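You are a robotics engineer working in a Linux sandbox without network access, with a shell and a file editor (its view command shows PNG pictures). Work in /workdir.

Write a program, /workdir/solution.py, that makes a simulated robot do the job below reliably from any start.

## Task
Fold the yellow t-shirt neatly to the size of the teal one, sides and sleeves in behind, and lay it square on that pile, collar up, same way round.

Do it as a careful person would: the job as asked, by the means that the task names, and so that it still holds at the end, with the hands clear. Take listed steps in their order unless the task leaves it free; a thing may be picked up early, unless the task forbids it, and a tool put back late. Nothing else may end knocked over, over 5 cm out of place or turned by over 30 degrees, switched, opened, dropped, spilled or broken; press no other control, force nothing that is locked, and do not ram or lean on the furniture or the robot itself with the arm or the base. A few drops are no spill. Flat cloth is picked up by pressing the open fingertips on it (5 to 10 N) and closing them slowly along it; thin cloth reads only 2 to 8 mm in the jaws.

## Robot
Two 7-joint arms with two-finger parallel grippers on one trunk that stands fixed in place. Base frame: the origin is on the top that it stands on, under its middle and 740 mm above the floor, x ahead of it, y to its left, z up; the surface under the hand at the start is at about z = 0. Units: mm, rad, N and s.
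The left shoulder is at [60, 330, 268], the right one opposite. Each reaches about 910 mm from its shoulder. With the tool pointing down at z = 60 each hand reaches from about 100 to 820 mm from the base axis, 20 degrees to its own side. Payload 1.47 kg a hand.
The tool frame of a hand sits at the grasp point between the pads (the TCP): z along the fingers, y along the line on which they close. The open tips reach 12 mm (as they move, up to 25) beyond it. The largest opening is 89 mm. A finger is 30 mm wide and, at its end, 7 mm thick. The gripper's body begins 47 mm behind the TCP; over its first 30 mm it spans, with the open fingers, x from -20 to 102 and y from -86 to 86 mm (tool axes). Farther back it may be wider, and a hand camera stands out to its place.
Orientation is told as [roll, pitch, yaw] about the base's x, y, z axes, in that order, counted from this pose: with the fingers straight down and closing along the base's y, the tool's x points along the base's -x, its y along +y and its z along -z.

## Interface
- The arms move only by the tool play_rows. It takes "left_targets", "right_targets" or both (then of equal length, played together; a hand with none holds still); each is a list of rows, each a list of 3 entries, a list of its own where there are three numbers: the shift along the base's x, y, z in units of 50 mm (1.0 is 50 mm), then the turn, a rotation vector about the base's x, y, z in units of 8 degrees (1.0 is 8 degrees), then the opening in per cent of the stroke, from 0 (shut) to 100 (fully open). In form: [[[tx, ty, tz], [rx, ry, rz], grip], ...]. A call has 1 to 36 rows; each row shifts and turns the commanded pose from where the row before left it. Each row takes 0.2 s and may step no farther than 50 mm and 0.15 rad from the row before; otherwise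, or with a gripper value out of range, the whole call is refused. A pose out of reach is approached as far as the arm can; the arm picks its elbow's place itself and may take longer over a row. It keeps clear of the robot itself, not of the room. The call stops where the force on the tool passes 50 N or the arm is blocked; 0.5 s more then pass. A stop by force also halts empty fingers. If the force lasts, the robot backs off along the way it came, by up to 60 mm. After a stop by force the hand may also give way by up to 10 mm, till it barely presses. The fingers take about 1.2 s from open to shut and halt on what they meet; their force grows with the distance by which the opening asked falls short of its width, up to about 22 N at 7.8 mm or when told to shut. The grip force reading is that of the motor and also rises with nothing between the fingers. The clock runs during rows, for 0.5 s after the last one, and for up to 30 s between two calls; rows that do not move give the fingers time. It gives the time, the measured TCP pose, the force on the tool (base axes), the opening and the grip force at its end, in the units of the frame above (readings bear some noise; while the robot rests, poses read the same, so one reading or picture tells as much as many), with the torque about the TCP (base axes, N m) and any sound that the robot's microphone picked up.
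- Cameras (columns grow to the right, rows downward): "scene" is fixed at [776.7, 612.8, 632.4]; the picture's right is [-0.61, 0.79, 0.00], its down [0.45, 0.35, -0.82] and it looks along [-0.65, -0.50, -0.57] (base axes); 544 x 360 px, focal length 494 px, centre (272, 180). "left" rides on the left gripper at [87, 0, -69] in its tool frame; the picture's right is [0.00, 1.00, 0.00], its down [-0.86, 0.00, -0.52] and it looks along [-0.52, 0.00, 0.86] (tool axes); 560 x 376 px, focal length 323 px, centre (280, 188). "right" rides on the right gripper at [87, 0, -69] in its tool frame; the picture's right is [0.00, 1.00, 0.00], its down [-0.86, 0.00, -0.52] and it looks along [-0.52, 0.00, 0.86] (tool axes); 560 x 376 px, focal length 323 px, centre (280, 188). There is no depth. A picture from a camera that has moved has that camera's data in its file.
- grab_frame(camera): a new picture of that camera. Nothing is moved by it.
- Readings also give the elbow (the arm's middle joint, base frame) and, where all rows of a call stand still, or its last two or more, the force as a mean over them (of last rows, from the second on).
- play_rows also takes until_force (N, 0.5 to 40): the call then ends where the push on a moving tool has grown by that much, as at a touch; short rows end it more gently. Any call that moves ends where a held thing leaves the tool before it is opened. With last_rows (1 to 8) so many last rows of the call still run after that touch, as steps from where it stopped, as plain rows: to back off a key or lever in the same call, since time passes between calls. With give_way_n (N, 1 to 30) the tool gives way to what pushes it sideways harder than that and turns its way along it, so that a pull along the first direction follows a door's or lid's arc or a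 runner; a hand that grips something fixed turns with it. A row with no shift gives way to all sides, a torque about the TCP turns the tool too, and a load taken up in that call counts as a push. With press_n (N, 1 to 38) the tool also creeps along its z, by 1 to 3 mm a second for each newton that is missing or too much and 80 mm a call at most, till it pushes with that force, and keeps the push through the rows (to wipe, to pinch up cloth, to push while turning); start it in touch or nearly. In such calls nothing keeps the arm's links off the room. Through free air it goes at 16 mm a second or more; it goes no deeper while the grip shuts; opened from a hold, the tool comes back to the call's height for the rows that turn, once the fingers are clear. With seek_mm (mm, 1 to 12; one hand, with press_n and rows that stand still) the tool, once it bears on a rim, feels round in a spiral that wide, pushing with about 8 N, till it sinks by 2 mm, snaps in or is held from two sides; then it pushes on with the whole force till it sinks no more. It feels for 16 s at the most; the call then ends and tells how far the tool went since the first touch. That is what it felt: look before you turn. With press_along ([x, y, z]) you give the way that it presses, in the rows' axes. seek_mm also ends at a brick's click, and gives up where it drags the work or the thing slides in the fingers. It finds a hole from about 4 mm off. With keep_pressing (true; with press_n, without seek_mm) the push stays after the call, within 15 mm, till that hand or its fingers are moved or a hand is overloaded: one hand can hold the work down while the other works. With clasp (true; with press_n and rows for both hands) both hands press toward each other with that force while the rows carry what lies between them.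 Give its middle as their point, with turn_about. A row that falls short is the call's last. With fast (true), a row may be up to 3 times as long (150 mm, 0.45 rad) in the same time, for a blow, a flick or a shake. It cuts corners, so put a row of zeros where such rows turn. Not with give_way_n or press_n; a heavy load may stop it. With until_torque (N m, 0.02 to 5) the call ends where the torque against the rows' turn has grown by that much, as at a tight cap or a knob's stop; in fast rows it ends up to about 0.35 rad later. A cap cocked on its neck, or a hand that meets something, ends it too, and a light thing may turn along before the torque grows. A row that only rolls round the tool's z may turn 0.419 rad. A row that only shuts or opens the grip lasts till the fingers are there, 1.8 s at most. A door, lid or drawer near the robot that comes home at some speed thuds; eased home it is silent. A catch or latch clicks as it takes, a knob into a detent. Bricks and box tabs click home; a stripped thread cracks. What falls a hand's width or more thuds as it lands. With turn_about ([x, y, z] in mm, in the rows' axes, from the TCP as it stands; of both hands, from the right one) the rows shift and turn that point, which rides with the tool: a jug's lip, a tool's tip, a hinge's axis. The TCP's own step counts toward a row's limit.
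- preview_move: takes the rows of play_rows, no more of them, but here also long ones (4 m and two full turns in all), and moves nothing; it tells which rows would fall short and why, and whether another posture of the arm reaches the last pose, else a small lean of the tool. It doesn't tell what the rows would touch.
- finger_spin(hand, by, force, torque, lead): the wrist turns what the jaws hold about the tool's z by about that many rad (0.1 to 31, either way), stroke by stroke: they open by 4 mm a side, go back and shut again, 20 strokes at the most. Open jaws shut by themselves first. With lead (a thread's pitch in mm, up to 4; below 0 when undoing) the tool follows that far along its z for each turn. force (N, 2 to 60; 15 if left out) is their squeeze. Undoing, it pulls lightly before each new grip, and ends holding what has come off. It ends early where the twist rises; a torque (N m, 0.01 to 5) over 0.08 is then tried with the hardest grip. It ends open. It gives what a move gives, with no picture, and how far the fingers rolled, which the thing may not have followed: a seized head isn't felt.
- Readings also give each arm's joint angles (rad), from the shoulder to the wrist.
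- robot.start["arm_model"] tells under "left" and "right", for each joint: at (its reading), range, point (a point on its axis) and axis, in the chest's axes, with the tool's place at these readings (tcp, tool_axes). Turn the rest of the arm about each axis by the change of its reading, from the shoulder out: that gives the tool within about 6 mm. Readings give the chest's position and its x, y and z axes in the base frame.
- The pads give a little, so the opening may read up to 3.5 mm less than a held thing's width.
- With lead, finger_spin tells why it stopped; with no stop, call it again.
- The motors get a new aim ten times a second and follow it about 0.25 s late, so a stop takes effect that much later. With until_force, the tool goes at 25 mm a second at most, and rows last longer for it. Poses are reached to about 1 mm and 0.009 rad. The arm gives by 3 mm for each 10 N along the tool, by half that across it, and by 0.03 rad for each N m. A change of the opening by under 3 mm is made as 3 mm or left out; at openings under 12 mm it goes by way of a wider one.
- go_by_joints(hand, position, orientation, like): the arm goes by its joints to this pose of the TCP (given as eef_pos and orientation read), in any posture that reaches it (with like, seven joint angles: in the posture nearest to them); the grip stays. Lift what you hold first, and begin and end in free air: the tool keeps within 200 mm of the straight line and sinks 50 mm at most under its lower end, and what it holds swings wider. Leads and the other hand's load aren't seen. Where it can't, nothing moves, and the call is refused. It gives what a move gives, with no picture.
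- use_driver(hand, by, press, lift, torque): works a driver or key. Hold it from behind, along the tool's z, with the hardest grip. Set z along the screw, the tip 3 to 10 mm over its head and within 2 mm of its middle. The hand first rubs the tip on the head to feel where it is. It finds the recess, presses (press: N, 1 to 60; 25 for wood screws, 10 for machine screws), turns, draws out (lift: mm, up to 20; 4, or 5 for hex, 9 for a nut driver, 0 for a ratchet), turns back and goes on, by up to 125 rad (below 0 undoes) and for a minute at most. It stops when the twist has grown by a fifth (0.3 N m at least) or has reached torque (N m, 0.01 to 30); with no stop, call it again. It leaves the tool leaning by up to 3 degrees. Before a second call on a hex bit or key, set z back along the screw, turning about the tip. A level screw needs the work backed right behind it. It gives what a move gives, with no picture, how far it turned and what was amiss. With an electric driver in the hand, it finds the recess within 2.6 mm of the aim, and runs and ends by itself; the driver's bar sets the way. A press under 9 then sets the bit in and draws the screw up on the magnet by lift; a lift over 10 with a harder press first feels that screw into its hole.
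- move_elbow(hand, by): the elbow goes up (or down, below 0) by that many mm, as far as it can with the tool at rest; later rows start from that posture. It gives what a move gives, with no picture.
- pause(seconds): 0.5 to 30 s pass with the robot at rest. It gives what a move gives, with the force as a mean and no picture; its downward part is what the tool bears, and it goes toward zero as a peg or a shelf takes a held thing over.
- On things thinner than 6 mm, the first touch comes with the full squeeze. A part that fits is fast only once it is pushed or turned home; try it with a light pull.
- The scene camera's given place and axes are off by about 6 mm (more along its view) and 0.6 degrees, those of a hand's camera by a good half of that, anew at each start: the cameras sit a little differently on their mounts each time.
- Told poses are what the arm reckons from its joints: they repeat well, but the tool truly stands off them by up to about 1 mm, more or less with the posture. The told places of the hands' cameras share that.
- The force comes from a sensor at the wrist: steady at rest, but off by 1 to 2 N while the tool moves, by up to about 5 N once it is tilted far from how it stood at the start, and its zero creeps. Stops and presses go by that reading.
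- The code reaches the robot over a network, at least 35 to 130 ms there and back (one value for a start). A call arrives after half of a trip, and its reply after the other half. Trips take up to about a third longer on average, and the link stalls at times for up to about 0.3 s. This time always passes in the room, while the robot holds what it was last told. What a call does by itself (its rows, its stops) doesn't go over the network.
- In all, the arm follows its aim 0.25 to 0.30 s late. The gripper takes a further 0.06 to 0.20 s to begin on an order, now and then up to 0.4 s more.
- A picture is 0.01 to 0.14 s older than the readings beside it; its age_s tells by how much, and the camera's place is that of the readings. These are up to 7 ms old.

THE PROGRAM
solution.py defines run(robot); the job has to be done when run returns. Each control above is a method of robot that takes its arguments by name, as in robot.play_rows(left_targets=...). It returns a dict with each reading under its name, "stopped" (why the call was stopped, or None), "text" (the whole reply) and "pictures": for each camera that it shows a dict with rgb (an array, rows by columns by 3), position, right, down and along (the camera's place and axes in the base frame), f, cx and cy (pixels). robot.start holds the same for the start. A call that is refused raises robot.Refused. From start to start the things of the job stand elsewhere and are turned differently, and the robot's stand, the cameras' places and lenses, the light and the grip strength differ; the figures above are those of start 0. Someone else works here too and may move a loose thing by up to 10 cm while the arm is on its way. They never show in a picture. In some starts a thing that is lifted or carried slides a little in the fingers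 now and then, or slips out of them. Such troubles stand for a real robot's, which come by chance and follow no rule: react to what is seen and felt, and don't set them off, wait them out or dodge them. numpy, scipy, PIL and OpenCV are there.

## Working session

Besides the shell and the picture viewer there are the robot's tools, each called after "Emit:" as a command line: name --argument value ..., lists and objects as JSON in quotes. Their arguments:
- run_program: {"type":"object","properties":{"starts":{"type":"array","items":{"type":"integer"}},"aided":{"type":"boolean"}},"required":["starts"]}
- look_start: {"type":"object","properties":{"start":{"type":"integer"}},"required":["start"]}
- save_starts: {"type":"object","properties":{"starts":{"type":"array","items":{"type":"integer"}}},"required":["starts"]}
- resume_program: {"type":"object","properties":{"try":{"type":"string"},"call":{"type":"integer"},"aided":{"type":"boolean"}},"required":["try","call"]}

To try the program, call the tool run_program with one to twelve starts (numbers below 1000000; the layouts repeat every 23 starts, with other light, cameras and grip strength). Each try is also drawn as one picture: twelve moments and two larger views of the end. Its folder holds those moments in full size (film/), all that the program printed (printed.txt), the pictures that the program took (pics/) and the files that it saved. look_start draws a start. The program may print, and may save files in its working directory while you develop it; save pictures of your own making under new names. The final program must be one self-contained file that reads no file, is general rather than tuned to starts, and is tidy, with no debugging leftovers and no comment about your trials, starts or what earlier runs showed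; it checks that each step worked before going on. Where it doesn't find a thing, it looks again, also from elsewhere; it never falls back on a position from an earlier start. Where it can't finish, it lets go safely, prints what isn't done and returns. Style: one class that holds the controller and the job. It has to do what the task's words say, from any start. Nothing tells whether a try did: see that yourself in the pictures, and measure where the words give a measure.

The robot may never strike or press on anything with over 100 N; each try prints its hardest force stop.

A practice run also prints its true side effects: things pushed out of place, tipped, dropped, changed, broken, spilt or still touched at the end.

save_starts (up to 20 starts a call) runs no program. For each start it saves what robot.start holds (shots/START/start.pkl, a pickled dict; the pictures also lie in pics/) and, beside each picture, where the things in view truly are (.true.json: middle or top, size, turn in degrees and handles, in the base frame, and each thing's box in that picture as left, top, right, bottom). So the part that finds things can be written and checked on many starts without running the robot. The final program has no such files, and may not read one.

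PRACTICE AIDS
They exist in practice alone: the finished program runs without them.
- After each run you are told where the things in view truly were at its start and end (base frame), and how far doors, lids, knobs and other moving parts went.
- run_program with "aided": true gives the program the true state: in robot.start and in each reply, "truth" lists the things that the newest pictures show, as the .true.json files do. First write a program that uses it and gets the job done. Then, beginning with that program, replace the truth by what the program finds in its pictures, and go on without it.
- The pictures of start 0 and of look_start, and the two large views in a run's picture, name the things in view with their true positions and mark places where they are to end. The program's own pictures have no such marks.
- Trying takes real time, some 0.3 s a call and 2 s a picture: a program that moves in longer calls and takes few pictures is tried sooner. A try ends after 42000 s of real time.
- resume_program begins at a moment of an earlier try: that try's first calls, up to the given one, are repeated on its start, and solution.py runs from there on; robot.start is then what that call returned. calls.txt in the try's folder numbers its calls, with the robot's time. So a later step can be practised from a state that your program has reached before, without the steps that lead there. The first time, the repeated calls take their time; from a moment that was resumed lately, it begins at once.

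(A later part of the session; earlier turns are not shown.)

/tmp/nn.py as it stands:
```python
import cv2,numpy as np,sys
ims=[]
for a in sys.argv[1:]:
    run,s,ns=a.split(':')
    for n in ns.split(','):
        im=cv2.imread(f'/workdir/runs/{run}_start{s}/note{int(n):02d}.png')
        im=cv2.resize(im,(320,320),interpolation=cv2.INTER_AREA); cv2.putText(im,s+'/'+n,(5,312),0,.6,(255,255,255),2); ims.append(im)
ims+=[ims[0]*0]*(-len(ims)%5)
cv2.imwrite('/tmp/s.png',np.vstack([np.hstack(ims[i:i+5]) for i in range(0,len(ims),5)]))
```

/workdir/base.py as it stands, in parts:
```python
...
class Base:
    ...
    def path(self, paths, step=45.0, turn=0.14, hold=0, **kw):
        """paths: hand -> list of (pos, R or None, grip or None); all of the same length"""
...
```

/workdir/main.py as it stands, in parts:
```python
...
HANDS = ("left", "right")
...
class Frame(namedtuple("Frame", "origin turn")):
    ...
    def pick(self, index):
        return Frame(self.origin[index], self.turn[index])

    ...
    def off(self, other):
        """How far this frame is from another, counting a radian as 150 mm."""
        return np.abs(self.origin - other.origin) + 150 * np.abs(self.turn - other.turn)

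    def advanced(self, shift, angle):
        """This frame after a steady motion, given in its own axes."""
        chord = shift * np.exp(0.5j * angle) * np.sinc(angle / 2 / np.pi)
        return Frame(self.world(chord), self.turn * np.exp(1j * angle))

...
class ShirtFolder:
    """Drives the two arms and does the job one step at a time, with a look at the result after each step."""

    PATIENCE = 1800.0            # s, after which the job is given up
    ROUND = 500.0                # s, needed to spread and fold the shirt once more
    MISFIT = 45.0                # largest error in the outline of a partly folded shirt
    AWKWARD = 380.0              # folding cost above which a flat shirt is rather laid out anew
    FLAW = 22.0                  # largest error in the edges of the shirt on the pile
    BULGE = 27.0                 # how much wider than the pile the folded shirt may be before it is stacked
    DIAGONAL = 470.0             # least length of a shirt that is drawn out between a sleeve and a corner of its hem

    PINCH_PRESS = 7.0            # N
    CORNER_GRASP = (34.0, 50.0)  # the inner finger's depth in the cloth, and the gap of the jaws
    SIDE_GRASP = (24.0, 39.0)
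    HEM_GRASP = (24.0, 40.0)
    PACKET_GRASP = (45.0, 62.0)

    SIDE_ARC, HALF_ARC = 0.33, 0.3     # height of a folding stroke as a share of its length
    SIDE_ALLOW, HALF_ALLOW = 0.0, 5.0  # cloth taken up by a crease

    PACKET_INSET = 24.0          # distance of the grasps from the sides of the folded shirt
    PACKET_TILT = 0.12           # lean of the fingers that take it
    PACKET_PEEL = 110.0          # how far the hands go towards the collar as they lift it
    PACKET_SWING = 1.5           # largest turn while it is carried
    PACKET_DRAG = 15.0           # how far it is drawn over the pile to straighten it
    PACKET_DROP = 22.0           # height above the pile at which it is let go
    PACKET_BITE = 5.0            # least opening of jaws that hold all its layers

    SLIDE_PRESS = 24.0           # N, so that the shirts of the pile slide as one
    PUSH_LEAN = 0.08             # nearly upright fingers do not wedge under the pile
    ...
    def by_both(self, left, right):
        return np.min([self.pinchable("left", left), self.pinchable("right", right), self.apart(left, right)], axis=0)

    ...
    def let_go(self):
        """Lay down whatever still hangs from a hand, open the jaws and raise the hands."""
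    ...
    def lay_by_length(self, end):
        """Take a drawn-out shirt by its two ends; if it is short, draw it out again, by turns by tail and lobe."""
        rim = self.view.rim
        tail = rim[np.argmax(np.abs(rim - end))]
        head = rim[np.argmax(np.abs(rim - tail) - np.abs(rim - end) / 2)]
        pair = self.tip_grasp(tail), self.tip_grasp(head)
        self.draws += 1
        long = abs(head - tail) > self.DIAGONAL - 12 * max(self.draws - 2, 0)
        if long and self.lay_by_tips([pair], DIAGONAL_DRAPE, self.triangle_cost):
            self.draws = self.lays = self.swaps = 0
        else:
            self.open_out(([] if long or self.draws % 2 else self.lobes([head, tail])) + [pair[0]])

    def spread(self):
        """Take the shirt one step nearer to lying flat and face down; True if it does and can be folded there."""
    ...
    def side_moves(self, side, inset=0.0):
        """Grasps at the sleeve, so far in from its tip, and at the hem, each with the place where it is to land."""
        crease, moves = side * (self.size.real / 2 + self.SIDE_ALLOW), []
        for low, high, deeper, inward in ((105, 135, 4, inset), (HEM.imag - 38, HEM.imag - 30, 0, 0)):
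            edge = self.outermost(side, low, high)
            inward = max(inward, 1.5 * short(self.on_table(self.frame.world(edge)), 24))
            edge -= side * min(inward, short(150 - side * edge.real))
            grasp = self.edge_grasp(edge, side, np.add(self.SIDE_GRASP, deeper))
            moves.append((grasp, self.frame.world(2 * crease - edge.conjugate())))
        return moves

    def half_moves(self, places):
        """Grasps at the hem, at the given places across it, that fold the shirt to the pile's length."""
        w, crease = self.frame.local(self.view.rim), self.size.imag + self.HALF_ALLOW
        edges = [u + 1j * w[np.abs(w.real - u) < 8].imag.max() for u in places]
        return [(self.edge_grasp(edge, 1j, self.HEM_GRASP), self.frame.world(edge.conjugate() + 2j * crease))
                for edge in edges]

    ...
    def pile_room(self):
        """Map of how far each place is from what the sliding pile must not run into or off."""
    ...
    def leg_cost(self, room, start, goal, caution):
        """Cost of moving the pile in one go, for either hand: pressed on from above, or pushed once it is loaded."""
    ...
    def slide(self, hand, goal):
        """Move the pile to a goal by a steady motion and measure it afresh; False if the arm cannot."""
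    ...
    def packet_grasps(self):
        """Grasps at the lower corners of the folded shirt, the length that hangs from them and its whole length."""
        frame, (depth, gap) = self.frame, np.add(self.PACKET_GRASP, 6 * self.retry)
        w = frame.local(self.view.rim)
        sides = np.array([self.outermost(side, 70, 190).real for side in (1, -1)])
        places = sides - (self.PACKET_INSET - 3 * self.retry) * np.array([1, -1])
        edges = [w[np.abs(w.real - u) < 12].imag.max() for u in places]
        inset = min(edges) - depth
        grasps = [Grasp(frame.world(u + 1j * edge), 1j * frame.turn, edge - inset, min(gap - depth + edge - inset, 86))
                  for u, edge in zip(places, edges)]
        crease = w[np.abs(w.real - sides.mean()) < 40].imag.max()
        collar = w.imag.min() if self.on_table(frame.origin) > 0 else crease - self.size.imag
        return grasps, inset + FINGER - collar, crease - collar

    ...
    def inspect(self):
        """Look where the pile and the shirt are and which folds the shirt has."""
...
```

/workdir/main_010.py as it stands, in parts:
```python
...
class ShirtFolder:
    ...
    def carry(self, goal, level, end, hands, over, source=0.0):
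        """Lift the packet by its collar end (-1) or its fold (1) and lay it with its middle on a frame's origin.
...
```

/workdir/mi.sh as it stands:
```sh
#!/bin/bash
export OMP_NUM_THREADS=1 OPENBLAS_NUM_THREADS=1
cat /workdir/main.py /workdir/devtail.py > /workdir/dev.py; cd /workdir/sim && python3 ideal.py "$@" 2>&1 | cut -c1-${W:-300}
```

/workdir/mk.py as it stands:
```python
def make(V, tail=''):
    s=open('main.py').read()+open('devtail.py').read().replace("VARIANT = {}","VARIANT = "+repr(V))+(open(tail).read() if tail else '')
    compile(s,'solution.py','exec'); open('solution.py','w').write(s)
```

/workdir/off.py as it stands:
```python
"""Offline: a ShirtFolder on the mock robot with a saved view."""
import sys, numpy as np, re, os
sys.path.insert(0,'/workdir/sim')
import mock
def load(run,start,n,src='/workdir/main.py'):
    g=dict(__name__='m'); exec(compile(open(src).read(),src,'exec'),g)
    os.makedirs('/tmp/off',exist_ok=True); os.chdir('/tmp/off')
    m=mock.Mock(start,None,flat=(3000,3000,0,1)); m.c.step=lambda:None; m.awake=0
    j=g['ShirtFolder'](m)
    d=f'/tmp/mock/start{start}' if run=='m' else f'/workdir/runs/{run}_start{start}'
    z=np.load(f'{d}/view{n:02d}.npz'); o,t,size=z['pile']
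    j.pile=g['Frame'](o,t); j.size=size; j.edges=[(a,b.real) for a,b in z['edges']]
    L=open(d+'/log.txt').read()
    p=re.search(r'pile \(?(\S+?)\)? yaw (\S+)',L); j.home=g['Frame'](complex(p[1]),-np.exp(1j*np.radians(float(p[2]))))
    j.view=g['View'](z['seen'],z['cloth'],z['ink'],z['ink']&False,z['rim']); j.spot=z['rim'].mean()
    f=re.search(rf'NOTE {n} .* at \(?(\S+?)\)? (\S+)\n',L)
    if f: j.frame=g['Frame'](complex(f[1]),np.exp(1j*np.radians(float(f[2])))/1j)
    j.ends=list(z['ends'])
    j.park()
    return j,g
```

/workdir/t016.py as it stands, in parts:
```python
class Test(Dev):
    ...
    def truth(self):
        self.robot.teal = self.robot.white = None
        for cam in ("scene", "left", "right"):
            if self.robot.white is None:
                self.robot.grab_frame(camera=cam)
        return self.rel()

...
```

View /tmp/s.png

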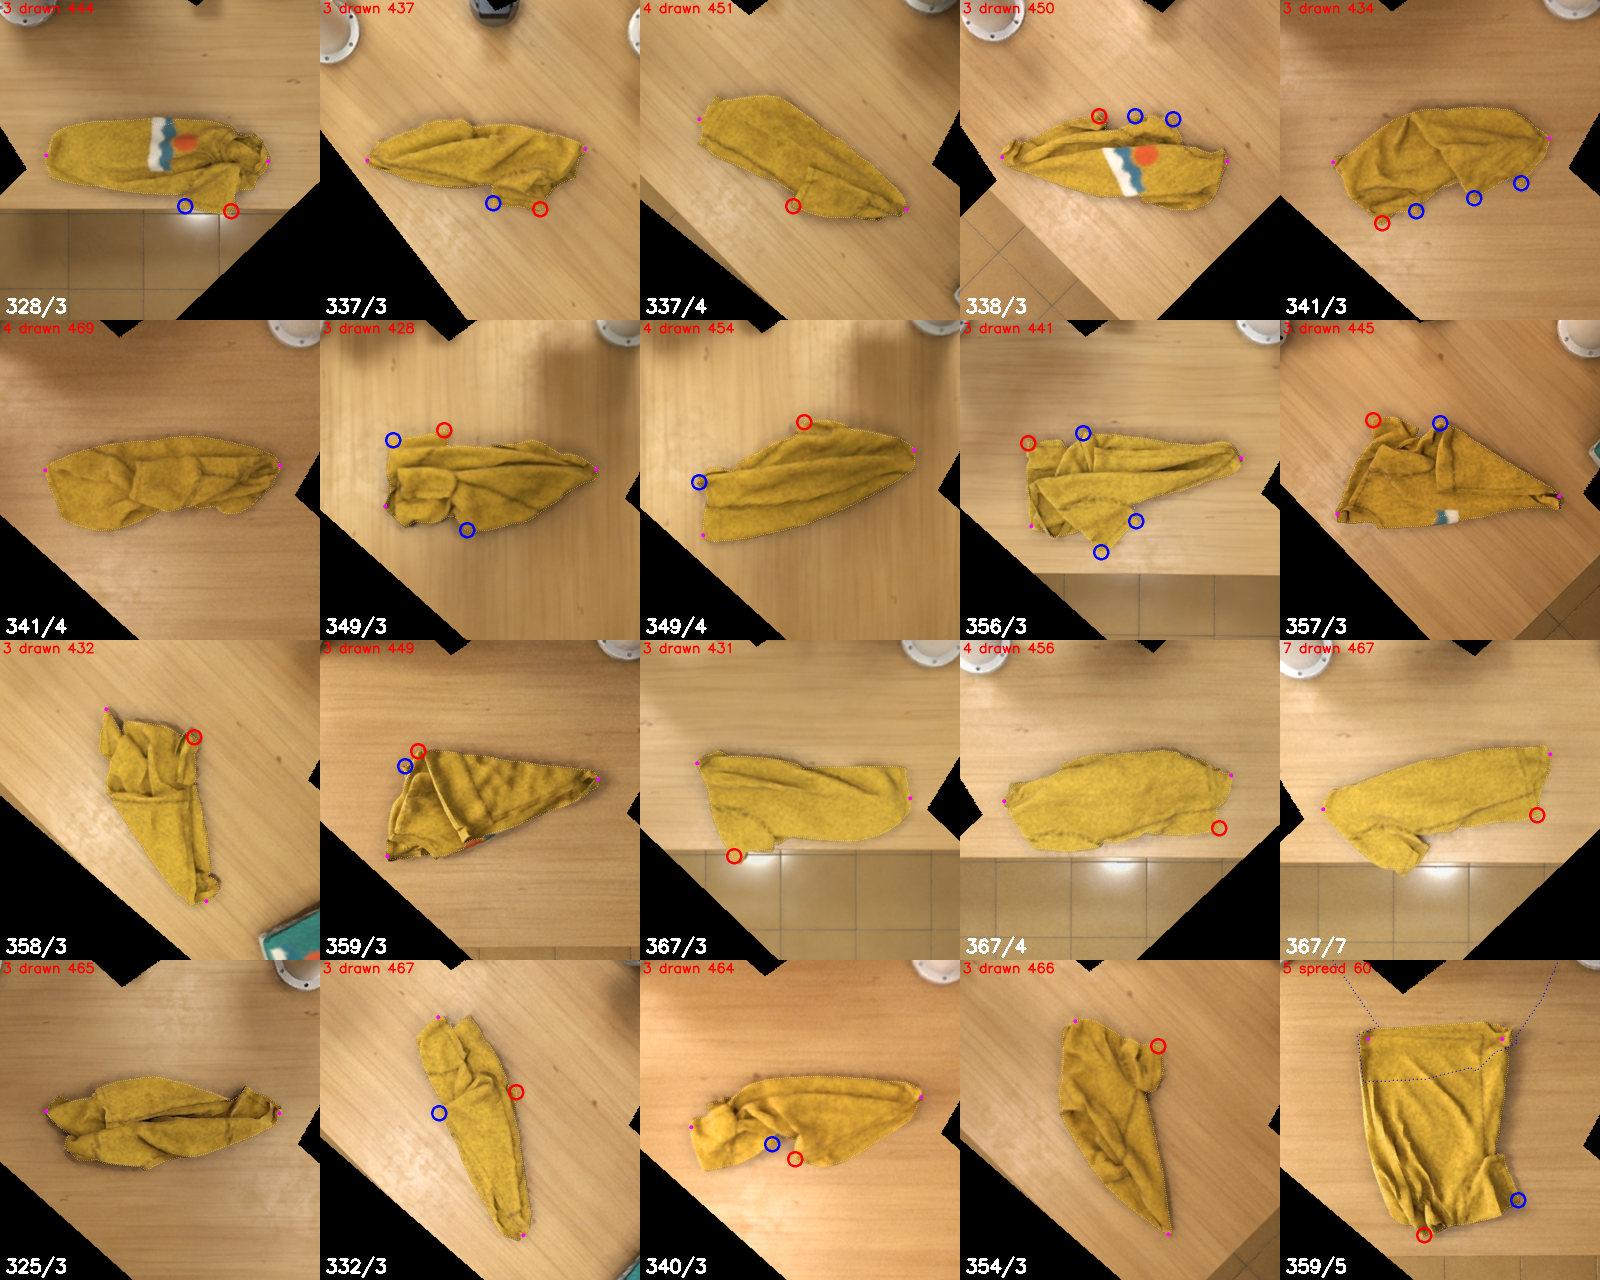

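```bash
cd /workdir && sed -i 's/DIAGONAL = 470.0 /DIAGONAL = 462.0 /; s/self.DIAGONAL - 12 \* max(self.draws - 2, 0)/self.DIAGONAL - 12 * max(self.draws - 4, 0)/' main.py && cat > /tmp/t2.py <<'EOF'
import sys; sys.path.insert(0,'/workdir')
import off, numpy as np
for n in map(int,sys.argv[3:]):
    j,g=off.load(sys.argv[1],int(sys.argv[2]),n)
    drawn='drawn' in [l for l in open(f'/workdir/runs/{sys.argv[1]}_start{sys.argv[2]}/log.txt') if l.startswith(f'NOTE {n} ')][0]
    print('---',n,'pile',np.round(j.pile.origin),'ends',np.round(j.ends))
    class Done(Exception): pass
    def take(plan,*a):
        print('   TAKE',{h:(complex(np.round(plan.grasps[h].edge)),[complex(np.round(p.at)) for p in path[-4:]]) for h,path in plan.carry.items()}); raise Done
    j.take=take
    lo=j.lay_out
    def lay_out(p,*a):
        print(f"  plan span {p.span:.0f} cost {p.cost:.0f} at {p.frame.origin} way {np.degrees(np.angle(1j * p.frame.turn)):.0f} side {p.side} swap {p.swap}")
        return lo(p,*a)
    j.lay_out=lay_out
    pr=j.pairings
    def pairings(pair):
        r=pr(pair); print('  pairings',[complex(np.round(x.edge)) for x in pair],len(r),[round(float(j.by_both(*[x.edge for x in pair[::o]]))) for o in (1,-1)]); return r
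    j.pairings=pairings
    if drawn: j.ends=j.ends[:1]; j.draws=9
    try: j.spread()
    except Done: pass
EOF
python3 /tmp/t2.py 018 367 4 7 8 12 13 19 20 22 23 24 25; grep -A12 "NOTE 22" runs/018_start367/log.txt | cut -c1-200; python3 /tmp/nn.py 018:367:19,20,22,23,24,25,26
```

```text
--- 4 pile (277-578j) ends [378.-279.j 327.+174.j]
  pairings [(327+174j), (378-279j)] 1 [90, -289]
  plan span 426 cost 116 at (180+270j) way 170 side 1 swap False
   TAKE {'left': ((327+174j), [(598+392j), (381+430j), (238+456j), (213+460j)]), 'right': ((378-279j), [(531+12j), (314+51j), (171+76j), (147+80j)])}
--- 7 pile (277-578j) ends [385.-286.j 274.+167.j]
  pairings [(274+167j), (385-286j)] 1 [64, -239]
  plan span 437 cost 108 at (165+270j) way 170 side 1 swap False
   TAKE {'left': ((274+167j), [(584+398j), (367+436j), (224+461j), (199+465j)]), 'right': ((385-286j), [(515+7j), (298+45j), (155+70j), (131+75j)])}
--- 8 pile (277-578j) ends [204.+493.j 126. +48.j]
  pairings [(332+192j), (203+503j)] 1 [-305, -7]
  pairings [(332+192j), (101+52j)] 2 [-16, -16]
  plan span 240 cost 35 at (120+0j) way 180 side 1 swap False
  plan span 240 cost 46 at (120+0j) way 180 side 1 swap False
  plan span 240 cost 86 at (60+0j) way 170 side 1 swap False
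  plan span 240 cost 97 at (60+0j) way -170 side 1 swap False
  plan span 240 cost 114 at (90+15j) way -160 side 1 swap False
  plan span 240 cost 124 at (90-15j) way 160 side 1 swap False
   TAKE {'left': ((292+103j), [(375-270j), (375-270j), (375+189j), (375+270j)])}
--- 12 pile (277-578j) ends [381.-280.j 365.+188.j]
  pairings [(365+188j), (381-280j)] 1 [87, -329]
  plan span 438 cost 105 at (165+270j) way 170 side 1 swap False
   TAKE {'left': ((365+188j), [(584+398j), (367+437j), (224+462j), (200+466j)]), 'right': ((381-280j), [(514+6j), (298+44j), (155+70j), (130+74j)])}
--- 13 pile (277-578j) ends [204.+491.j 126. +50.j]
  pairings [(370+164j), (181+508j)] 1 [-339, -12]
  plan span 282 cost 192 at (285-135j) way -110 side 1 swap True
   TAKE {'left': ((181+508j), [(300+319j), (187+7j), (161-63j), (152-87j)]), 'right': ((370+164j), [(565+223j), (452-89j), (426-160j), (418-183j)])}
--- 19 pile (277-578j) ends [373.+272.j 326.-190.j]
  pairings [(326-190j), (373+272j)] 1 [-297, 95]
  plan span 434 cost 110 at (165+270j) way 170 side 1 swap False
   TAKE {'left': ((373+272j), [(583+396j), (367+435j), (224+460j), (199+464j)]), 'right': ((326-190j), [(515+8j), (298+46j), (155+71j), (131+76j)])}
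--- 20 pile (277-578j) ends [204.+492.j 126. +49.j]
  pairings [(438+286j), (118+43j)] 2 [-5, -5]
  plan span 372 cost 188 at (135+315j) way 180 side 1 swap False
   TAKE {'left': ((438+286j), [(545+481j), (305+481j), (160+481j), (135+481j)]), 'right': ((118+43j), [(545+149j), (305+149j), (160+149j), (135+149j)])}
--- 22 pile (277-578j) ends []
  pairings [(356+354j), (89+196j)] 0 [-93, -68]
  pairings [(356+354j), (89+196j)] 0 [-93, -68]
   TAKE {'right': ((194-115j), [(375+270j), (375+270j), (375-189j), (375-270j)])}
--- 23 pile (277-578j) ends [369.-299.j 275.+213.j]
  pairings [(275+213j), (369-299j)] 1 [40, -266]
  plan span 490 cost 114 at (180+240j) way 170 side 1 swap False
   TAKE {'left': ((275+213j), [(603+394j), (387+432j), (244+457j), (219+462j)]), 'right': ((369-299j), [(525-49j), (308-11j), (166+14j), (141+18j)])}
--- 24 pile (277-578j) ends [222.+485.j 138.  -4.j]
  pairings [(480+310j), (119-8j)] 2 [-12, -26]
  plan span 451 cost 142 at (195-435j) way -50 side -1 swap False
  plan span 451 cost 142 at (120+285j) way 180 side 1 swap False
  plan span 451 cost 161 at (120+285j) way 180 side 1 swap False
  plan span 451 cost 167 at (195-435j) way -50 side -1 swap False
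  plan span 451 cost 172 at (105-300j) way 180 side 1 swap False
  plan span 451 cost 191 at (105-300j) way 180 side 1 swap False
  pairings [(479+294j), (220+492j)] 1 [-300, -12]
  pairings [(479+294j), (119-8j)] 2 [-11, -12]
  plan span 296 cost 145 at (120+0j) way 180 side 1 swap False
   TAKE {'left': ((220+492j), [(600+128j), (290+128j), (145+128j), (120+128j)]), 'right': ((479+294j), [(600-128j), (290-128j), (145-128j), (120-128j)])}
--- 25 pile (277-578j) ends [120.+516.j 120. +53.j]
  pairings [(406+159j), (406+464j)] 1 [-247, 32]
  plan span 282 cost 170 at (285+135j) way 110 side 1 swap True
   TAKE {'left': ((406+464j), [(565-223j), (452+89j), (426+160j), (418+183j)]), 'right': ((406+159j), [(300-319j), (187-7j), (161+63j), (152+87j)])}
NOTE 22 spread score=808.0 hems=[1.0, 1.0] sleeves=[0.0, 1.0] front=1.0 misfit=13.73 ends=[] at (463-91j) 123
  #527 [11922|881.0] draw_out/take/take n=25 L[260, 568, 323] F[0, -1, 0] w88.8/0 R[197, -112, 98] F[0, 0, 0] w49.6/0
  #529 [11929|882.7] draw_out/take/take n=4 R[198, -111, 45] F[0, 0, 0] w49.6/0
  #530 [11942|884.1] draw_out/take/take/pinch/press n=4 R[197, -111, 34] F[0, 0, 0] w49.6/0
  #531 [11965|885.5] draw_out/take/take/pinch/press n=4 R[198, -109, 25] F[0, -1, 4] w50.0/1
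  #532 [12014|887.8] <genexpr>/draw_out/take/take/pinch n=9 R[216, -98, 27] F[-1, 0, 5] w3.6/5
  took {'right': ((1-3j), 253, 34)}
  #533 [12096|893.4] open_out/<genexpr>/draw_out n=25 R[366, 254, 603] F[0, 0, -1] w3.6/4
  #535 [12174|898.1] open_out/<genexpr>/draw_out n=20 R[375, -270, 34] F[0, 0, 1] w3.6/4
  #537 [12204|899.7] draw_out/release/release n=2 R[375, -270, 34] F[0, 0, 0] w29.6/0
  #538 [12221|901.1] draw_out/release/release n=4 R[375, -290, 109] F[0, 0, 0] w29.6/0
  #541 [12233|906.2] top_shirt/top_shirt/fly n=22 L[260, 568, 323] F[0, 0, 0] w88.8/0 R[245, -541, 352] F[0, 0, 0] w88.4/0
  pile (277-578j) yaw 90 size (184+225j) true None white None found True
```

View /tmp/s.png

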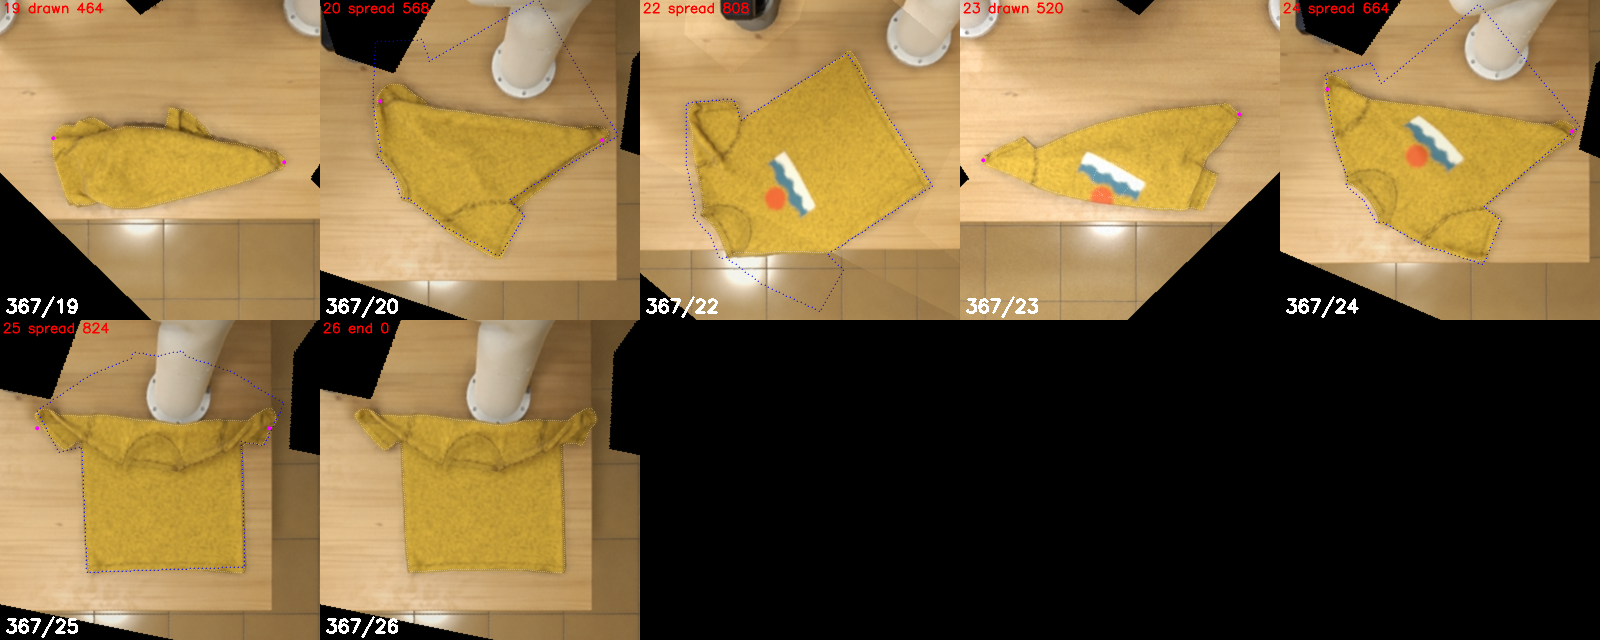

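```bash
cd /workdir && (./mi.sh "range(23)" "" > /tmp/mi.out 2>&1 &) ; for d in runs/017_* runs/018_*; do grep -H "^NOTE.* pile " $d/log.txt | sed 's/runs\///; s/\/log.txt:NOTE//' | cut -c1-190; done; grep -h "stack/take/take/pinch n\|stack/take/pinch n" runs/01[78]_*/log.txt | head -3 | cut -c1-200; for d in runs/017_* runs/018_*; do echo -n "${d#runs/} "; grep "stack.*pinch n=" $d/log.txt | grep -o "w[0-9.]*/" | tr -d '\n'; echo; done
```

```text
017_start325 10 pile low=[4.0, -2.91] high=[20.13, 1.04] printed=(4.64+57.73j) size=(199.74+230.82j) turn=1.79 fill=0.88 flaw=20.13 at (449+154j) -12
017_start327 13 pile low=[-2.13, -3.86] high=[8.13, 3.59] printed=(-1.43+53.72j) size=(195.7+233.52j) turn=2.25 fill=0.94 flaw=10.27 at (397+288j) 0
017_start328 12 pile low=[-12.27, -6.45] high=[7.61, -0.89] printed=(3.05+56.61j) size=(207.99+234.68j) turn=1.11 fill=0.91 flaw=19.88 at (391+271j) 0
017_start330 10 hitch the pile cannot be reached 
017_start330 12 hitch the pile cannot be reached 
017_start330 14 hitch the pile cannot be reached 
017_start332 14 pile low=[-7.0, -6.35] high=[3.0, 2.46] printed=(-5.77+41.22j) size=(194+233.8j) turn=0.0 fill=0.92 flaw=10.01 at (371+239j) 180
017_start337 13 pile low=[3.33, -11.98] high=[9.66, 9.0] printed=(-3.38+54.11j) size=(193.01+247.59j) turn=0.43 fill=0.92 flaw=20.97 at (372+278j) 173
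017_start338 13 pile low=[-10.76, -9.13] high=[13.82, 9.81] printed=(-0.84+57.21j) size=(213.4+241.41j) turn=4.52 fill=0.88 flaw=24.58 at (424+267j) -2
017_start340 13 pile low=[-4.5, -4.4] high=[3.15, -1.85] printed=(-2.61+38.53j) size=(188.11+225.05j) turn=2.49 fill=0.94 flaw=7.65 at (476-225j) 11
017_start342 14 pile low=[-2.77, -16.59] high=[14.77, 0.41] printed=(8.44+55.96j) size=(194.55+239.78j) turn=4.66 fill=0.91 flaw=17.55 at (462-226j) -0
017_start343 10 pile low=[-4.18, -2.73] high=[10.18, 15.12] printed=(9.12+63.1j) size=(204+247.33j) turn=-0.0 fill=0.91 flaw=17.85 at (418+267j) 0
018_start346 9 pile low=[-9.66, 7.45] high=[9.94, -6.35] printed=(14.76+60.01j) size=(206+213.33j) turn=-0.39 fill=0.91 flaw=19.6 at (445-223j) 0
018_start347 10 pile low=[-1.93, -0.77] high=[9.82, 3.02] printed=(15.89+55.98j) size=(199.13+229.53j) turn=-1.09 fill=0.91 flaw=15.89 at (322+147j) -160
018_start349 13 pile low=[-6.53, -5.43] high=[17.09, 6.8] printed=(-2.87+54.3j) size=(208.92+238.83j) turn=0.95 fill=0.91 flaw=23.63 at (445-239j) 0
018_start352 9 pile low=[-0.02, -11.58] high=[24.95, 1.91] printed=(17.27+57.22j) size=(206.58+242j) turn=4.74 fill=0.9 flaw=24.97 at (549+165j) 162
018_start352 21 pile low=[-25.89, 1.37] high=[14.11, 10.67] printed=(-13.37+67.17j) size=(217.34+236.12j) turn=4.18 fill=0.9 flaw=40.0 at (441+306j) -11
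018_start353 10 pile low=[4.47, -8.49] high=[11.92, 13.18] printed=(10.29+58.8j) size=(194+249.7j) turn=-1.28 fill=0.91 flaw=21.67 at (338+266j) -179
018_start354 12 pile low=[-8.61, -10.13] high=[2.34, 3.04] printed=(-2.54+52.84j) size=(199.14+241.5j) turn=-0.1 fill=0.93 flaw=13.17 at (478+230j) -11
018_start356 19 pile low=[-9.36, -1.14] high=[7.36, -2.26] printed=(2.68+53.82j) size=(200+223.4j) turn=-0.0 fill=0.91 flaw=16.72 at (400+291j) 0
018_start357 13 pile low=[-15.6, -9.36] high=[17.67, 16.53] printed=(-18.83+41.94j) size=(215.79+255.2j) turn=2.27 fill=0.88 flaw=33.28 at (360+258j) -176
018_start358 10 pile low=[4.68, -27.01] high=[50.5, -4.98] printed=(22.48+34.72j) size=(234.79+233.43j) turn=-11.33 fill=0.79 flaw=50.5 at (364+246j) -179
018_start358 20 pile low=[2.39, -17.78] high=[6.32, 0.54] printed=(3.67+44.95j) size=(188.56+244.86j) turn=0.86 fill=0.92 flaw=18.31 at (365+245j) -178
018_start359 17 pile low=[-6.52, -0.09] high=[7.87, 14.39] printed=(-2.77+59.48j) size=(206.66+244.9j) turn=-0.65 fill=0.92 flaw=14.48 at (400+288j) 0
018_start362 11 pile low=[-10.45, -11.02] high=[10.45, 5.51] printed=(2.73+53.55j) size=(210+245.33j) turn=-0.0 fill=0.93 flaw=20.9 at (440+249j) 0
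  #265 [7650|438.5] step/stack/take/take/pinch n=11 L[534, -42, 32] F[-2, 0, 8] w8.6/25 R[491, -177, 33] F[-1, 2, 7] w8.6/26
  #294 [8545|484.8] step/stack/take/take/pinch n=11 L[381, 119, 32] F[-2, 0, 8] w8.4/23 R[399, -20, 34] F[-2, 0, 9] w10.3/22
  #269 [8657|454.5] step/stack/take/take/pinch n=10 L[404, 82, 34] F[0, -2, 8] w9.2/21 R[432, -72, 32] F[-1, 2, 7] w10.8/20
017_start325 w8.6/w8.6/
017_start327 w8.4/w10.3/
017_start328 w9.2/w10.8/
017_start330 
017_start332 w8.0/w8.0/
017_start334 
017_start337 w7.9/w7.7/
017_start338 w6.6/w8.6/
017_start340 w7.4/w10.5/
017_start341 
017_start342 w8.7/w7.6/
017_start343 w9.6/w8.0/
018_start346 w7.6/w7.6/
018_start347 w8.4/w7.5/
018_start349 w8.4/w8.4/w8.1/w8.4/
018_start352 w8.4/w7.6/w7.9/w8.8/
018_start353 w8.9/w8.2/
018_start354 w8.4/w8.7/
018_start356 w8.3/w10.4/
018_start357 w10.1/w7.0/
018_start358 w3.6/w4.1/w8.4/w8.4/
018_start359 w9.6/w8.4/
018_start362 w10.5/w8.4/
018_start367 
```

```bash
cd /workdir && cat > /tmp/e20.py <<'EOF'
s=open('main.py').read()
def rep(a,b):
    global s
    assert s.count(a)==1,(s.count(a),a)
    s=s.replace(a,b)
rep("""    SIDE_ARC, HALF_ARC = 0.33, 0.3     # height of a folding stroke as a share of its length
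    SIDE_ALLOW, HALF_ALLOW = 0.0, 5.0  # cloth taken up by a crease
""","""    SIDE_ARC = 0.33              # height of a folding stroke as a share of its length
    HALF_ARC = 0.3
    CREASE = 4.0                 # cloth taken up by the crease of the last fold
""")
rep("side * (self.size.real / 2 + self.SIDE_ALLOW), []","side * self.size.real / 2, []")
rep("self.size.imag + self.HALF_ALLOW","self.size.imag + self.CREASE")
rep("""    PACKET_INSET = 24.0          # distance of the grasps from the sides of the folded shirt
""","""    PACKET_SPAN = 138.0          # least distance between the grasps on the folded shirt
""")
rep("""        places = sides - (self.PACKET_INSET - 3 * self.retry) * np.array([1, -1])
""","""        margin = np.clip((np.ptp(sides) - self.PACKET_SPAN) / 2 - 3 * self.retry, 16, 24)
        places = sides - margin * np.array([1, -1])
""")
open('main.py','w').write(s)
EOF
python3 /tmp/e20.py; ls -t *.py | head -20; grep -B6 -A3 "drag_pile n=5 R\[739" runs/018_start349/log.txt | cut -c1-170; grep "^  pile\|^  legs" runs/018_start349/log.txt | head -12
```

```text
main.py
dev.py
main_018.py
solution.py
off.py
main_017.py
main_017ref.py
devtail.py
main_017pre.py
main_016.py
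t016.py
main_015.py
main_014.py
t_fold.py
t012.py
pk.py
mk.py
main_010.py
t011.py
t_room.py
  legs (742-196j)/1 -> (740-280j)/-0 cost 10 via right (740-280j)/-0 0.3s
  legs (742-196j)/1 -> (740+340j)/-90 cost 32 via right (704+1j)/1 0.4s
  legs (742-196j)/1 -> (740-280j)/-0 cost 10 via right (740-280j)/-0 0.3s
  #23 [109|34.5] move_pile/slide/drag_pile n=18 L[260, 568, 324] F[0, 0, 0] w88.8/0 R[738, -197, 114] F[0, 0, 0] w88.8/0
  #24 [115|36.4] move_pile/slide/drag_pile n=3 R[738, -197, 59] F[0, 0, 0] w88.8/0
  #25 [121|37.8] place_pile/move_pile/slide/drag_pile/press n=4 R[738, -196, 48] F[-5, -1, 13] w89.1/0
  #26 [131|39.3] move_pile/slide/drag_pile n=5 R[739, -279, 47] F[1, 1, 16] w89.6/1
  #27 [140|41.1] move_pile/slide/drag_pile n=2 R[734, -281, 110] F[0, 0, 0] w88.8/0
  #29 [149|43.2] top_shirt/top_shirt/fly n=7 L[259, 568, 324] F[0, 0, 0] w88.8/0 R[689, -284, 352] F[0, 0, 0] w88.8/0
  pile (744-275j) yaw -0 size (188+227j) true None white None found True
  pile (742-196j) yaw 1 size (188+227j) true None white None found True
  legs (742-196j)/1 -> (740+340j)/90 cost 32 via right (681-8j)/35 0.3s
  legs (742-196j)/1 -> (740+320j)/-0 cost 25 via right (704+1j)/1 0.4s
  legs (742-196j)/1 -> (740-300j)/90 cost 17 via right (740-300j)/90 0.3s
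  legs (742-196j)/1 -> (740-280j)/-0 cost 10 via right (740-280j)/-0 0.3s
  legs (742-196j)/1 -> (740+340j)/-90 cost 32 via right (704+1j)/1 0.4s
  legs (742-196j)/1 -> (740-280j)/-0 cost 10 via right (740-280j)/-0 0.3s
  pile (744-275j) yaw -0 size (188+227j) true None white None found True
  pile (744-275j) yaw -0 size (188+227j) true None white None found True
  legs (744-275j)/-0 -> (740-280j)/-0 cost 8 via right (740-280j)/-0 0.3s
  legs (744-275j)/-0 -> (740+340j)/-90 cost 33 via right (688+41j)/-0 0.3s
  legs (744-275j)/-0 -> (740+340j)/90 cost 34 via right (651+27j)/34 0.3s
```

```bash
cd /workdir && cat t016.py | head -70
```

```text
class Test(Dev):
    loaded = False
    touch = {}

    def truth(self):
        self.robot.teal = self.robot.white = None
        for cam in ("scene", "left", "right"):
            if self.robot.white is None:
                self.robot.grab_frame(camera=cam)
        return self.rel()

    def rel(self):
        t, w = self.robot.teal, self.robot.white
        if not (t and w):
            return None
        f = Frame(complex(*t[0][:2]), -np.exp(1j * np.radians(t[1])))
        if along(f.turn, self.pile.turn) < 0:
            f = Frame(f.origin, -f.turn)
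        return f, f.local(complex(*w[0][:2])), (w[1] - t[1] + 90) % 180 - 90

    def probe(self):
        places = self.placements(30)
        hand = "left"
        room = self.pile_room()
        z = places.origin
        score = np.min([room[cells(z)] - 110, self.off_pile(z) - 130, self.reach(hand, z, 520), np.abs(z - self.base[hand]) - 330], axis=0)
        if score.max() < 0:
            hand = "right"
            score = np.min([room[cells(z)] - 110, self.off_pile(z) - 130, self.reach(hand, z, 520), np.abs(z - self.base[hand]) - 330], axis=0)
        at = z[score.argmax()]
        out = unit(at - self.base[hand])
        for lean, camera in ((0.0, 1), (0.12, 1), (0.22, 1), (0.32, 1), (0.42, 1), (0.22, -1), (0.42, -1)):
            way = out * 1j * camera
            self.fly({hand: Pose(at, 60.0, self.bearing(hand, at) + np.pi / 2, lean * way, STROKE)})
            self.move({hand: [Pose(height=8.0, lean=lean * way)]}, step=25.0)
            for _ in range(3):
                self.play({hand: [[[0, 0, 0], [0, 0, 0], 100]] * 5}, press_n=4.0, press_along=[0, 0, -1])
            self.log("PROBE", hand, np.round(at), lean, camera, "tcp", self.state[hand + "_eef_pos"], "F", self.state[hand + "_contact_force"], "height", round(self.pose(hand).height, 1))
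            if camera == 1:
                self.touch[lean] = self.pose(hand).height + 0.3 * self.state[hand + "_contact_force"][2]
            self.move({hand: [Pose(height=60.0, lean=lean * way)]})
        self.park()

    def push_paths(self, hand, frames, way, contact, slack):
        frames = frames.pick([0, *range(len(frames.origin)), -1])
        backs = np.r_[44, np.full(len(frames.origin) - 2, slack), 28]
        lean, clear = self.variant
        for camera in (-1, 1):
            places = frames.world(contact - way * (backs + 14 - 42 * lean))
            yaws = np.unwrap(np.angle(camera * way * frames.turn))
            yaws += nearest(yaws.mean(), self.bearing(hand, places).mean()) - yaws.mean()
            height = 4 - 15 * lean if clear is None else self.touch[lean] + clear
            path = [Pose(at, height, yaw, lean * way * turn, STROKE) for at, yaw, turn in zip(places, yaws, frames.turn)]
            outs = places - self.base[hand]
            most = np.interp(np.abs(outs), (200, 280, 470, 720), (0, 0.28, 0.28, 0.7))
            if (along(lean * way * frames.turn, unit(outs)) < most).all() and np.abs(yaws - self.bearing(hand, places)).max() < 2.95 and (camera < 0 or lean > 0.25):
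                yield path + [path[-1]._replace(height=HOVER + 35)]

    def push_pile(self, frames, pushers, slack=0.0):
        for choice in itertools.product(*(self.push_paths(h, frames, *pusher, slack) for h, pusher in pushers.items())):
            paths = dict(zip(pushers, choice))
            flight = self.approach({h: path[0]._replace(height=HOVER + 35) for h, path in paths.items()}, paths)
            if flight:
                self.move(flight)
                (h, p), = paths.items()
                k = len(p) // 2
                self.move({h: p[:k]}, step=28.0)
                self.mid = f"z{self.state[h + '_eef_pos'][2]:.0f} F{np.round(self.state[h + '_contact_force']).tolist()} w{self.state[h + '_gripper_width']}"
```

```bash
cd /workdir && sed -n 1,22p t016.py > t019.py && cat >> t019.py <<'EOF'
    def snap(self, tag):
        pass

    def run(self):
        self.inspect()
        self.log("REL0", self.truth()[1:])
        room = self.pile_room()
        start = self.pile
        for turn in (0.0, 0.9):
            goals = self.pile.advanced(85 * np.exp(1j * np.arange(12) * np.pi / 6), turn * np.ones(12))
            for goal in (None, start):
                if goal is None:
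                    cost = self.leg_cost(room, self.pile, goals, 2.0)
                    hand, k = np.unravel_index(cost.argmin(), cost.shape)
                    goal = goals.pick(k)
                try:
                    done = self.slide(HANDS[hand], goal)
                except Hitch as e:
                    done = str(e)
                    self.let_go()
                r = self.truth()
                self.log("DRAG", self.SLIDE_PRESS, done, round(abs(goal.origin - self.base[HANDS[hand]])), "off", np.round(self.pile.origin - goal.origin), round(np.degrees(np.angle(self.pile.turn / goal.turn))), "rel", r and np.round(r[1:]))


Dev = Test
EOF
python3 -c "import mk; mk.make({349:{'CAP':700},358:{'CAP':700},352:{'CAP':700},356:{'CAP':700},27:{'CAP':700},4:{'CAP':700,'SLIDE_PRESS':18.0},13:{'CAP':700,'SLIDE_PRESS':18.0},7:{'CAP':700,'SLIDE_PRESS':18.0}},'t019.py')"; tail -3 /tmp/mi.out
```

```text
(no output)
```

```bash
cd /workdir && cat >> t019.py <<'EOF'
practice = run


def run(robot):
    if robot.start.get("truth"):
        return practice(robot)
    ShirtFolder(robot).run()
EOF
python3 -c "import mk; mk.make({349:{'CAP':600},358:{'CAP':600},352:{'CAP':600},356:{'CAP':600},353:{'CAP':600},4:{'CAP':600,'SLIDE_PRESS':18.0},13:{'CAP':600,'SLIDE_PRESS':18.0},7:{'CAP':600,'SLIDE_PRESS':18.0}},'t019.py')"
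```

```text
(no output)
```

Emit:
run_program --starts '[349,358,352,356,353,4,13,7]' --aided true

```text
start 349: the program ran to its end; ended at 27 s after 24 calls; force stops 0; side effects: none; picture: runs/019_start349/film.png
truly, at the start (base frame, mm): yellow t-shirt middle [464.0, -140.0, 26.0], its own corners (two of the hem, then the upper outer ends) [[476.0, -125.0, 1.0], [410.0, -138.0, 1.0], [369.0, -146.0, 5.0], [555.0, -102.0, 1.0]], the middle of its top edge [355.0, -101.0, 1.0], 24% lying open
truly, at the end (base frame, mm): yellow t-shirt middle [464.0, -140.0, 26.0], its own corners (two of the hem, then the upper outer ends) [[476.0, -125.0, 1.0], [410.0, -138.0, 1.0], [369.0, -146.0, 5.0], [555.0, -102.0, 1.0]], the middle of its top edge [355.0, -101.0, 1.0], 24% lying open
EXC TypeError("'NoneType' object is not subscriptable")

start 358: the program ran to its end; ended at 30 s after 24 calls; force stops 0; side effects: none; picture: runs/019_start358/film.png
truly, at the start (base frame, mm): yellow t-shirt middle [498.0, 171.0, 26.0], its own corners (two of the hem, then the upper outer ends) [[488.0, 187.0, 1.0], [481.0, 120.0, 1.0], [477.0, 78.0, 5.0], [488.0, 269.0, 1.0]], the middle of its top edge [430.0, 78.0, 1.0], 24% lying open
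truly, at the end (base frame, mm): yellow t-shirt middle [498.0, 171.0, 26.0], its own corners (two of the hem, then the upper outer ends) [[488.0, 187.0, 1.0], [481.0, 120.0, 1.0], [477.0, 78.0, 5.0], [488.0, 269.0, 1.0]], the middle of its top edge [430.0, 78.0, 1.0], 24% lying open
EXC TypeError("'NoneType' object is not subscriptable")

start 352: the program ran to its end; ended at 30 s after 25 calls; force stops 0; side effects: none; picture: runs/019_start352/film.png
truly, at the start (base frame, mm): yellow t-shirt middle [217.0, -11.0, 26.0], its own corners (two of the hem, then the upper outer ends) [[213.0, 8.0, 1.0], [184.0, -52.0, 1.0], [166.0, -91.0, 5.0], [241.0, 85.0, 1.0]], the middle of its top edge [122.0, -75.0, 1.0], 24% lying open; folded teal t-shirt middle [394.0, 234.0, 31.0], turned 17.0 degrees; folded white t-shirt middle [400.0, 230.0, 10.0], turned 15.0 degrees
truly, at the end (base frame, mm): yellow t-shirt middle [217.0, -11.0, 26.0], its own corners (two of the hem, then the upper outer ends) [[213.0, 8.0, 1.0], [184.0, -52.0, 1.0], [166.0, -91.0, 5.0], [241.0, 85.0, 1.0]], the middle of its top edge [122.0, -75.0, 1.0], 24% lying open
EXC TypeError("'NoneType' object is not subscriptable")

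start 356: the program ran to its end; ended at 93 s after 70 calls; force stops 0; side effects: none; picture: runs/019_start356/film.png
truly, at the start (base frame, mm): yellow t-shirt middle [298.0, 454.0, 26.0], its own corners (two of the hem, then the upper outer ends) [[284.0, 467.0, 1.0], [292.0, 401.0, 1.0], [298.0, 359.0, 5.0], [266.0, 547.0, 1.0]], the middle of its top edge [253.0, 348.0, 1.0], 24% lying open
truly, at the end (base frame, mm): yellow t-shirt middle [298.0, 454.0, 26.0], its own corners (two of the hem, then the upper outer ends) [[284.0, 467.0, 1.0], [292.0, 401.0, 1.0], [298.0, 359.0, 5.0], [266.0, 547.0, 1.0]], the middle of its top edge [253.0, 348.0, 1.0], 24% lying open; folded teal t-shirt middle [401.0, 773.0, 31.0], turned 87.0 degrees; folded white t-shirt middle [402.0, 784.0, 10.0], turned 84.0 degrees

start 353: the program ran to its end; ended at 34 s after 25 calls; force stops 0; side effects: none; picture: runs/019_start353/film.png
truly, at the start (base frame, mm): yellow t-shirt middle [318.0, -33.0, 26.0], its own corners (two of the hem, then the upper outer ends) [[312.0, -15.0, 1.0], [289.0, -78.0, 1.0], [276.0, -118.0, 5.0], [332.0, 65.0, 1.0]], the middle of its top edge [230.0, -107.0, 1.0], 24% lying open; folded teal t-shirt middle [569.0, 172.0, 31.0], turned 24.0 degrees; folded white t-shirt middle [576.0, 171.0, 10.0], turned 22.0 degrees
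truly, at the end (base frame, mm): yellow t-shirt middle [318.0, -33.0, 26.0], its own corners (two of the hem, then the upper outer ends) [[312.0, -15.0, 1.0], [289.0, -78.0, 1.0], [276.0, -118.0, 5.0], [332.0, 65.0, 1.0]], the middle of its top edge [230.0, -107.0, 1.0], 24% lying open
EXC TypeError("'NoneType' object is not subscriptable")

start 4: the program ran to its end; ended at 31 s after 25 calls; force stops 0; side effects: none; picture: runs/019_start4/film.png
truly, at the start (base frame, mm): yellow t-shirt middle [464.0, -140.0, 26.0], its own corners (two of the hem, then the upper outer ends) [[476.0, -125.0, 1.0], [410.0, -138.0, 1.0], [369.0, -146.0, 5.0], [555.0, -102.0, 1.0]], the middle of its top edge [355.0, -101.0, 1.0], 24% lying open
truly, at the end (base frame, mm): yellow t-shirt middle [464.0, -140.0, 26.0], its own corners (two of the hem, then the upper outer ends) [[476.0, -125.0, 1.0], [410.0, -138.0, 1.0], [369.0, -146.0, 5.0], [555.0, -102.0, 1.0]], the middle of its top edge [355.0, -101.0, 1.0], 24% lying open
EXC TypeError("'NoneType' object is not subscriptable")

start 13: the program ran to its end; ended at 28 s after 24 calls; force stops 0; side effects: none; picture: runs/019_start13/film.png
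truly, at the start (base frame, mm): yellow t-shirt middle [498.0, 171.0, 26.0], its own corners (two of the hem, then the upper outer ends) [[488.0, 186.0, 1.0], [481.0, 120.0, 1.0], [477.0, 78.0, 5.0], [488.0, 269.0, 1.0]], the middle of its top edge [430.0, 78.0, 1.0], 24% lying open
truly, at the end (base frame, mm): yellow t-shirt middle [498.0, 171.0, 26.0], its own corners (two of the hem, then the upper outer ends) [[488.0, 186.0, 1.0], [481.0, 120.0, 1.0], [477.0, 78.0, 5.0], [488.0, 269.0, 1.0]], the middle of its top edge [430.0, 78.0, 1.0], 24% lying open
EXC TypeError("'NoneType' object is not subscriptable")

start 7: the program ran to its end; ended at 32 s after 24 calls; force stops 0; side effects: none; picture: runs/019_start7/film.png
truly, at the start (base frame, mm): yellow t-shirt middle [217.0, -10.0, 26.0], its own corners (two of the hem, then the upper outer ends) [[213.0, 8.0, 1.0], [184.0, -52.0, 1.0], [166.0, -91.0, 5.0], [241.0, 85.0, 1.0]], the middle of its top edge [122.0, -75.0, 1.0], 24% lying open; folded teal t-shirt middle [394.0, 234.0, 31.0], turned 17.0 degrees; folded white t-shirt middle [400.0, 230.0, 10.0], turned 15.0 degrees
truly, at the end (base frame, mm): yellow t-shirt middle [217.0, -10.0, 26.0], its own corners (two of the hem, then the upper outer ends) [[213.0, 8.0, 1.0], [184.0, -52.0, 1.0], [166.0, -91.0, 5.0], [241.0, 85.0, 1.0]], the middle of its top edge [122.0, -75.0, 1.0], 24% lying open
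EXC TypeError("'NoneType' object is not subscriptable")
```

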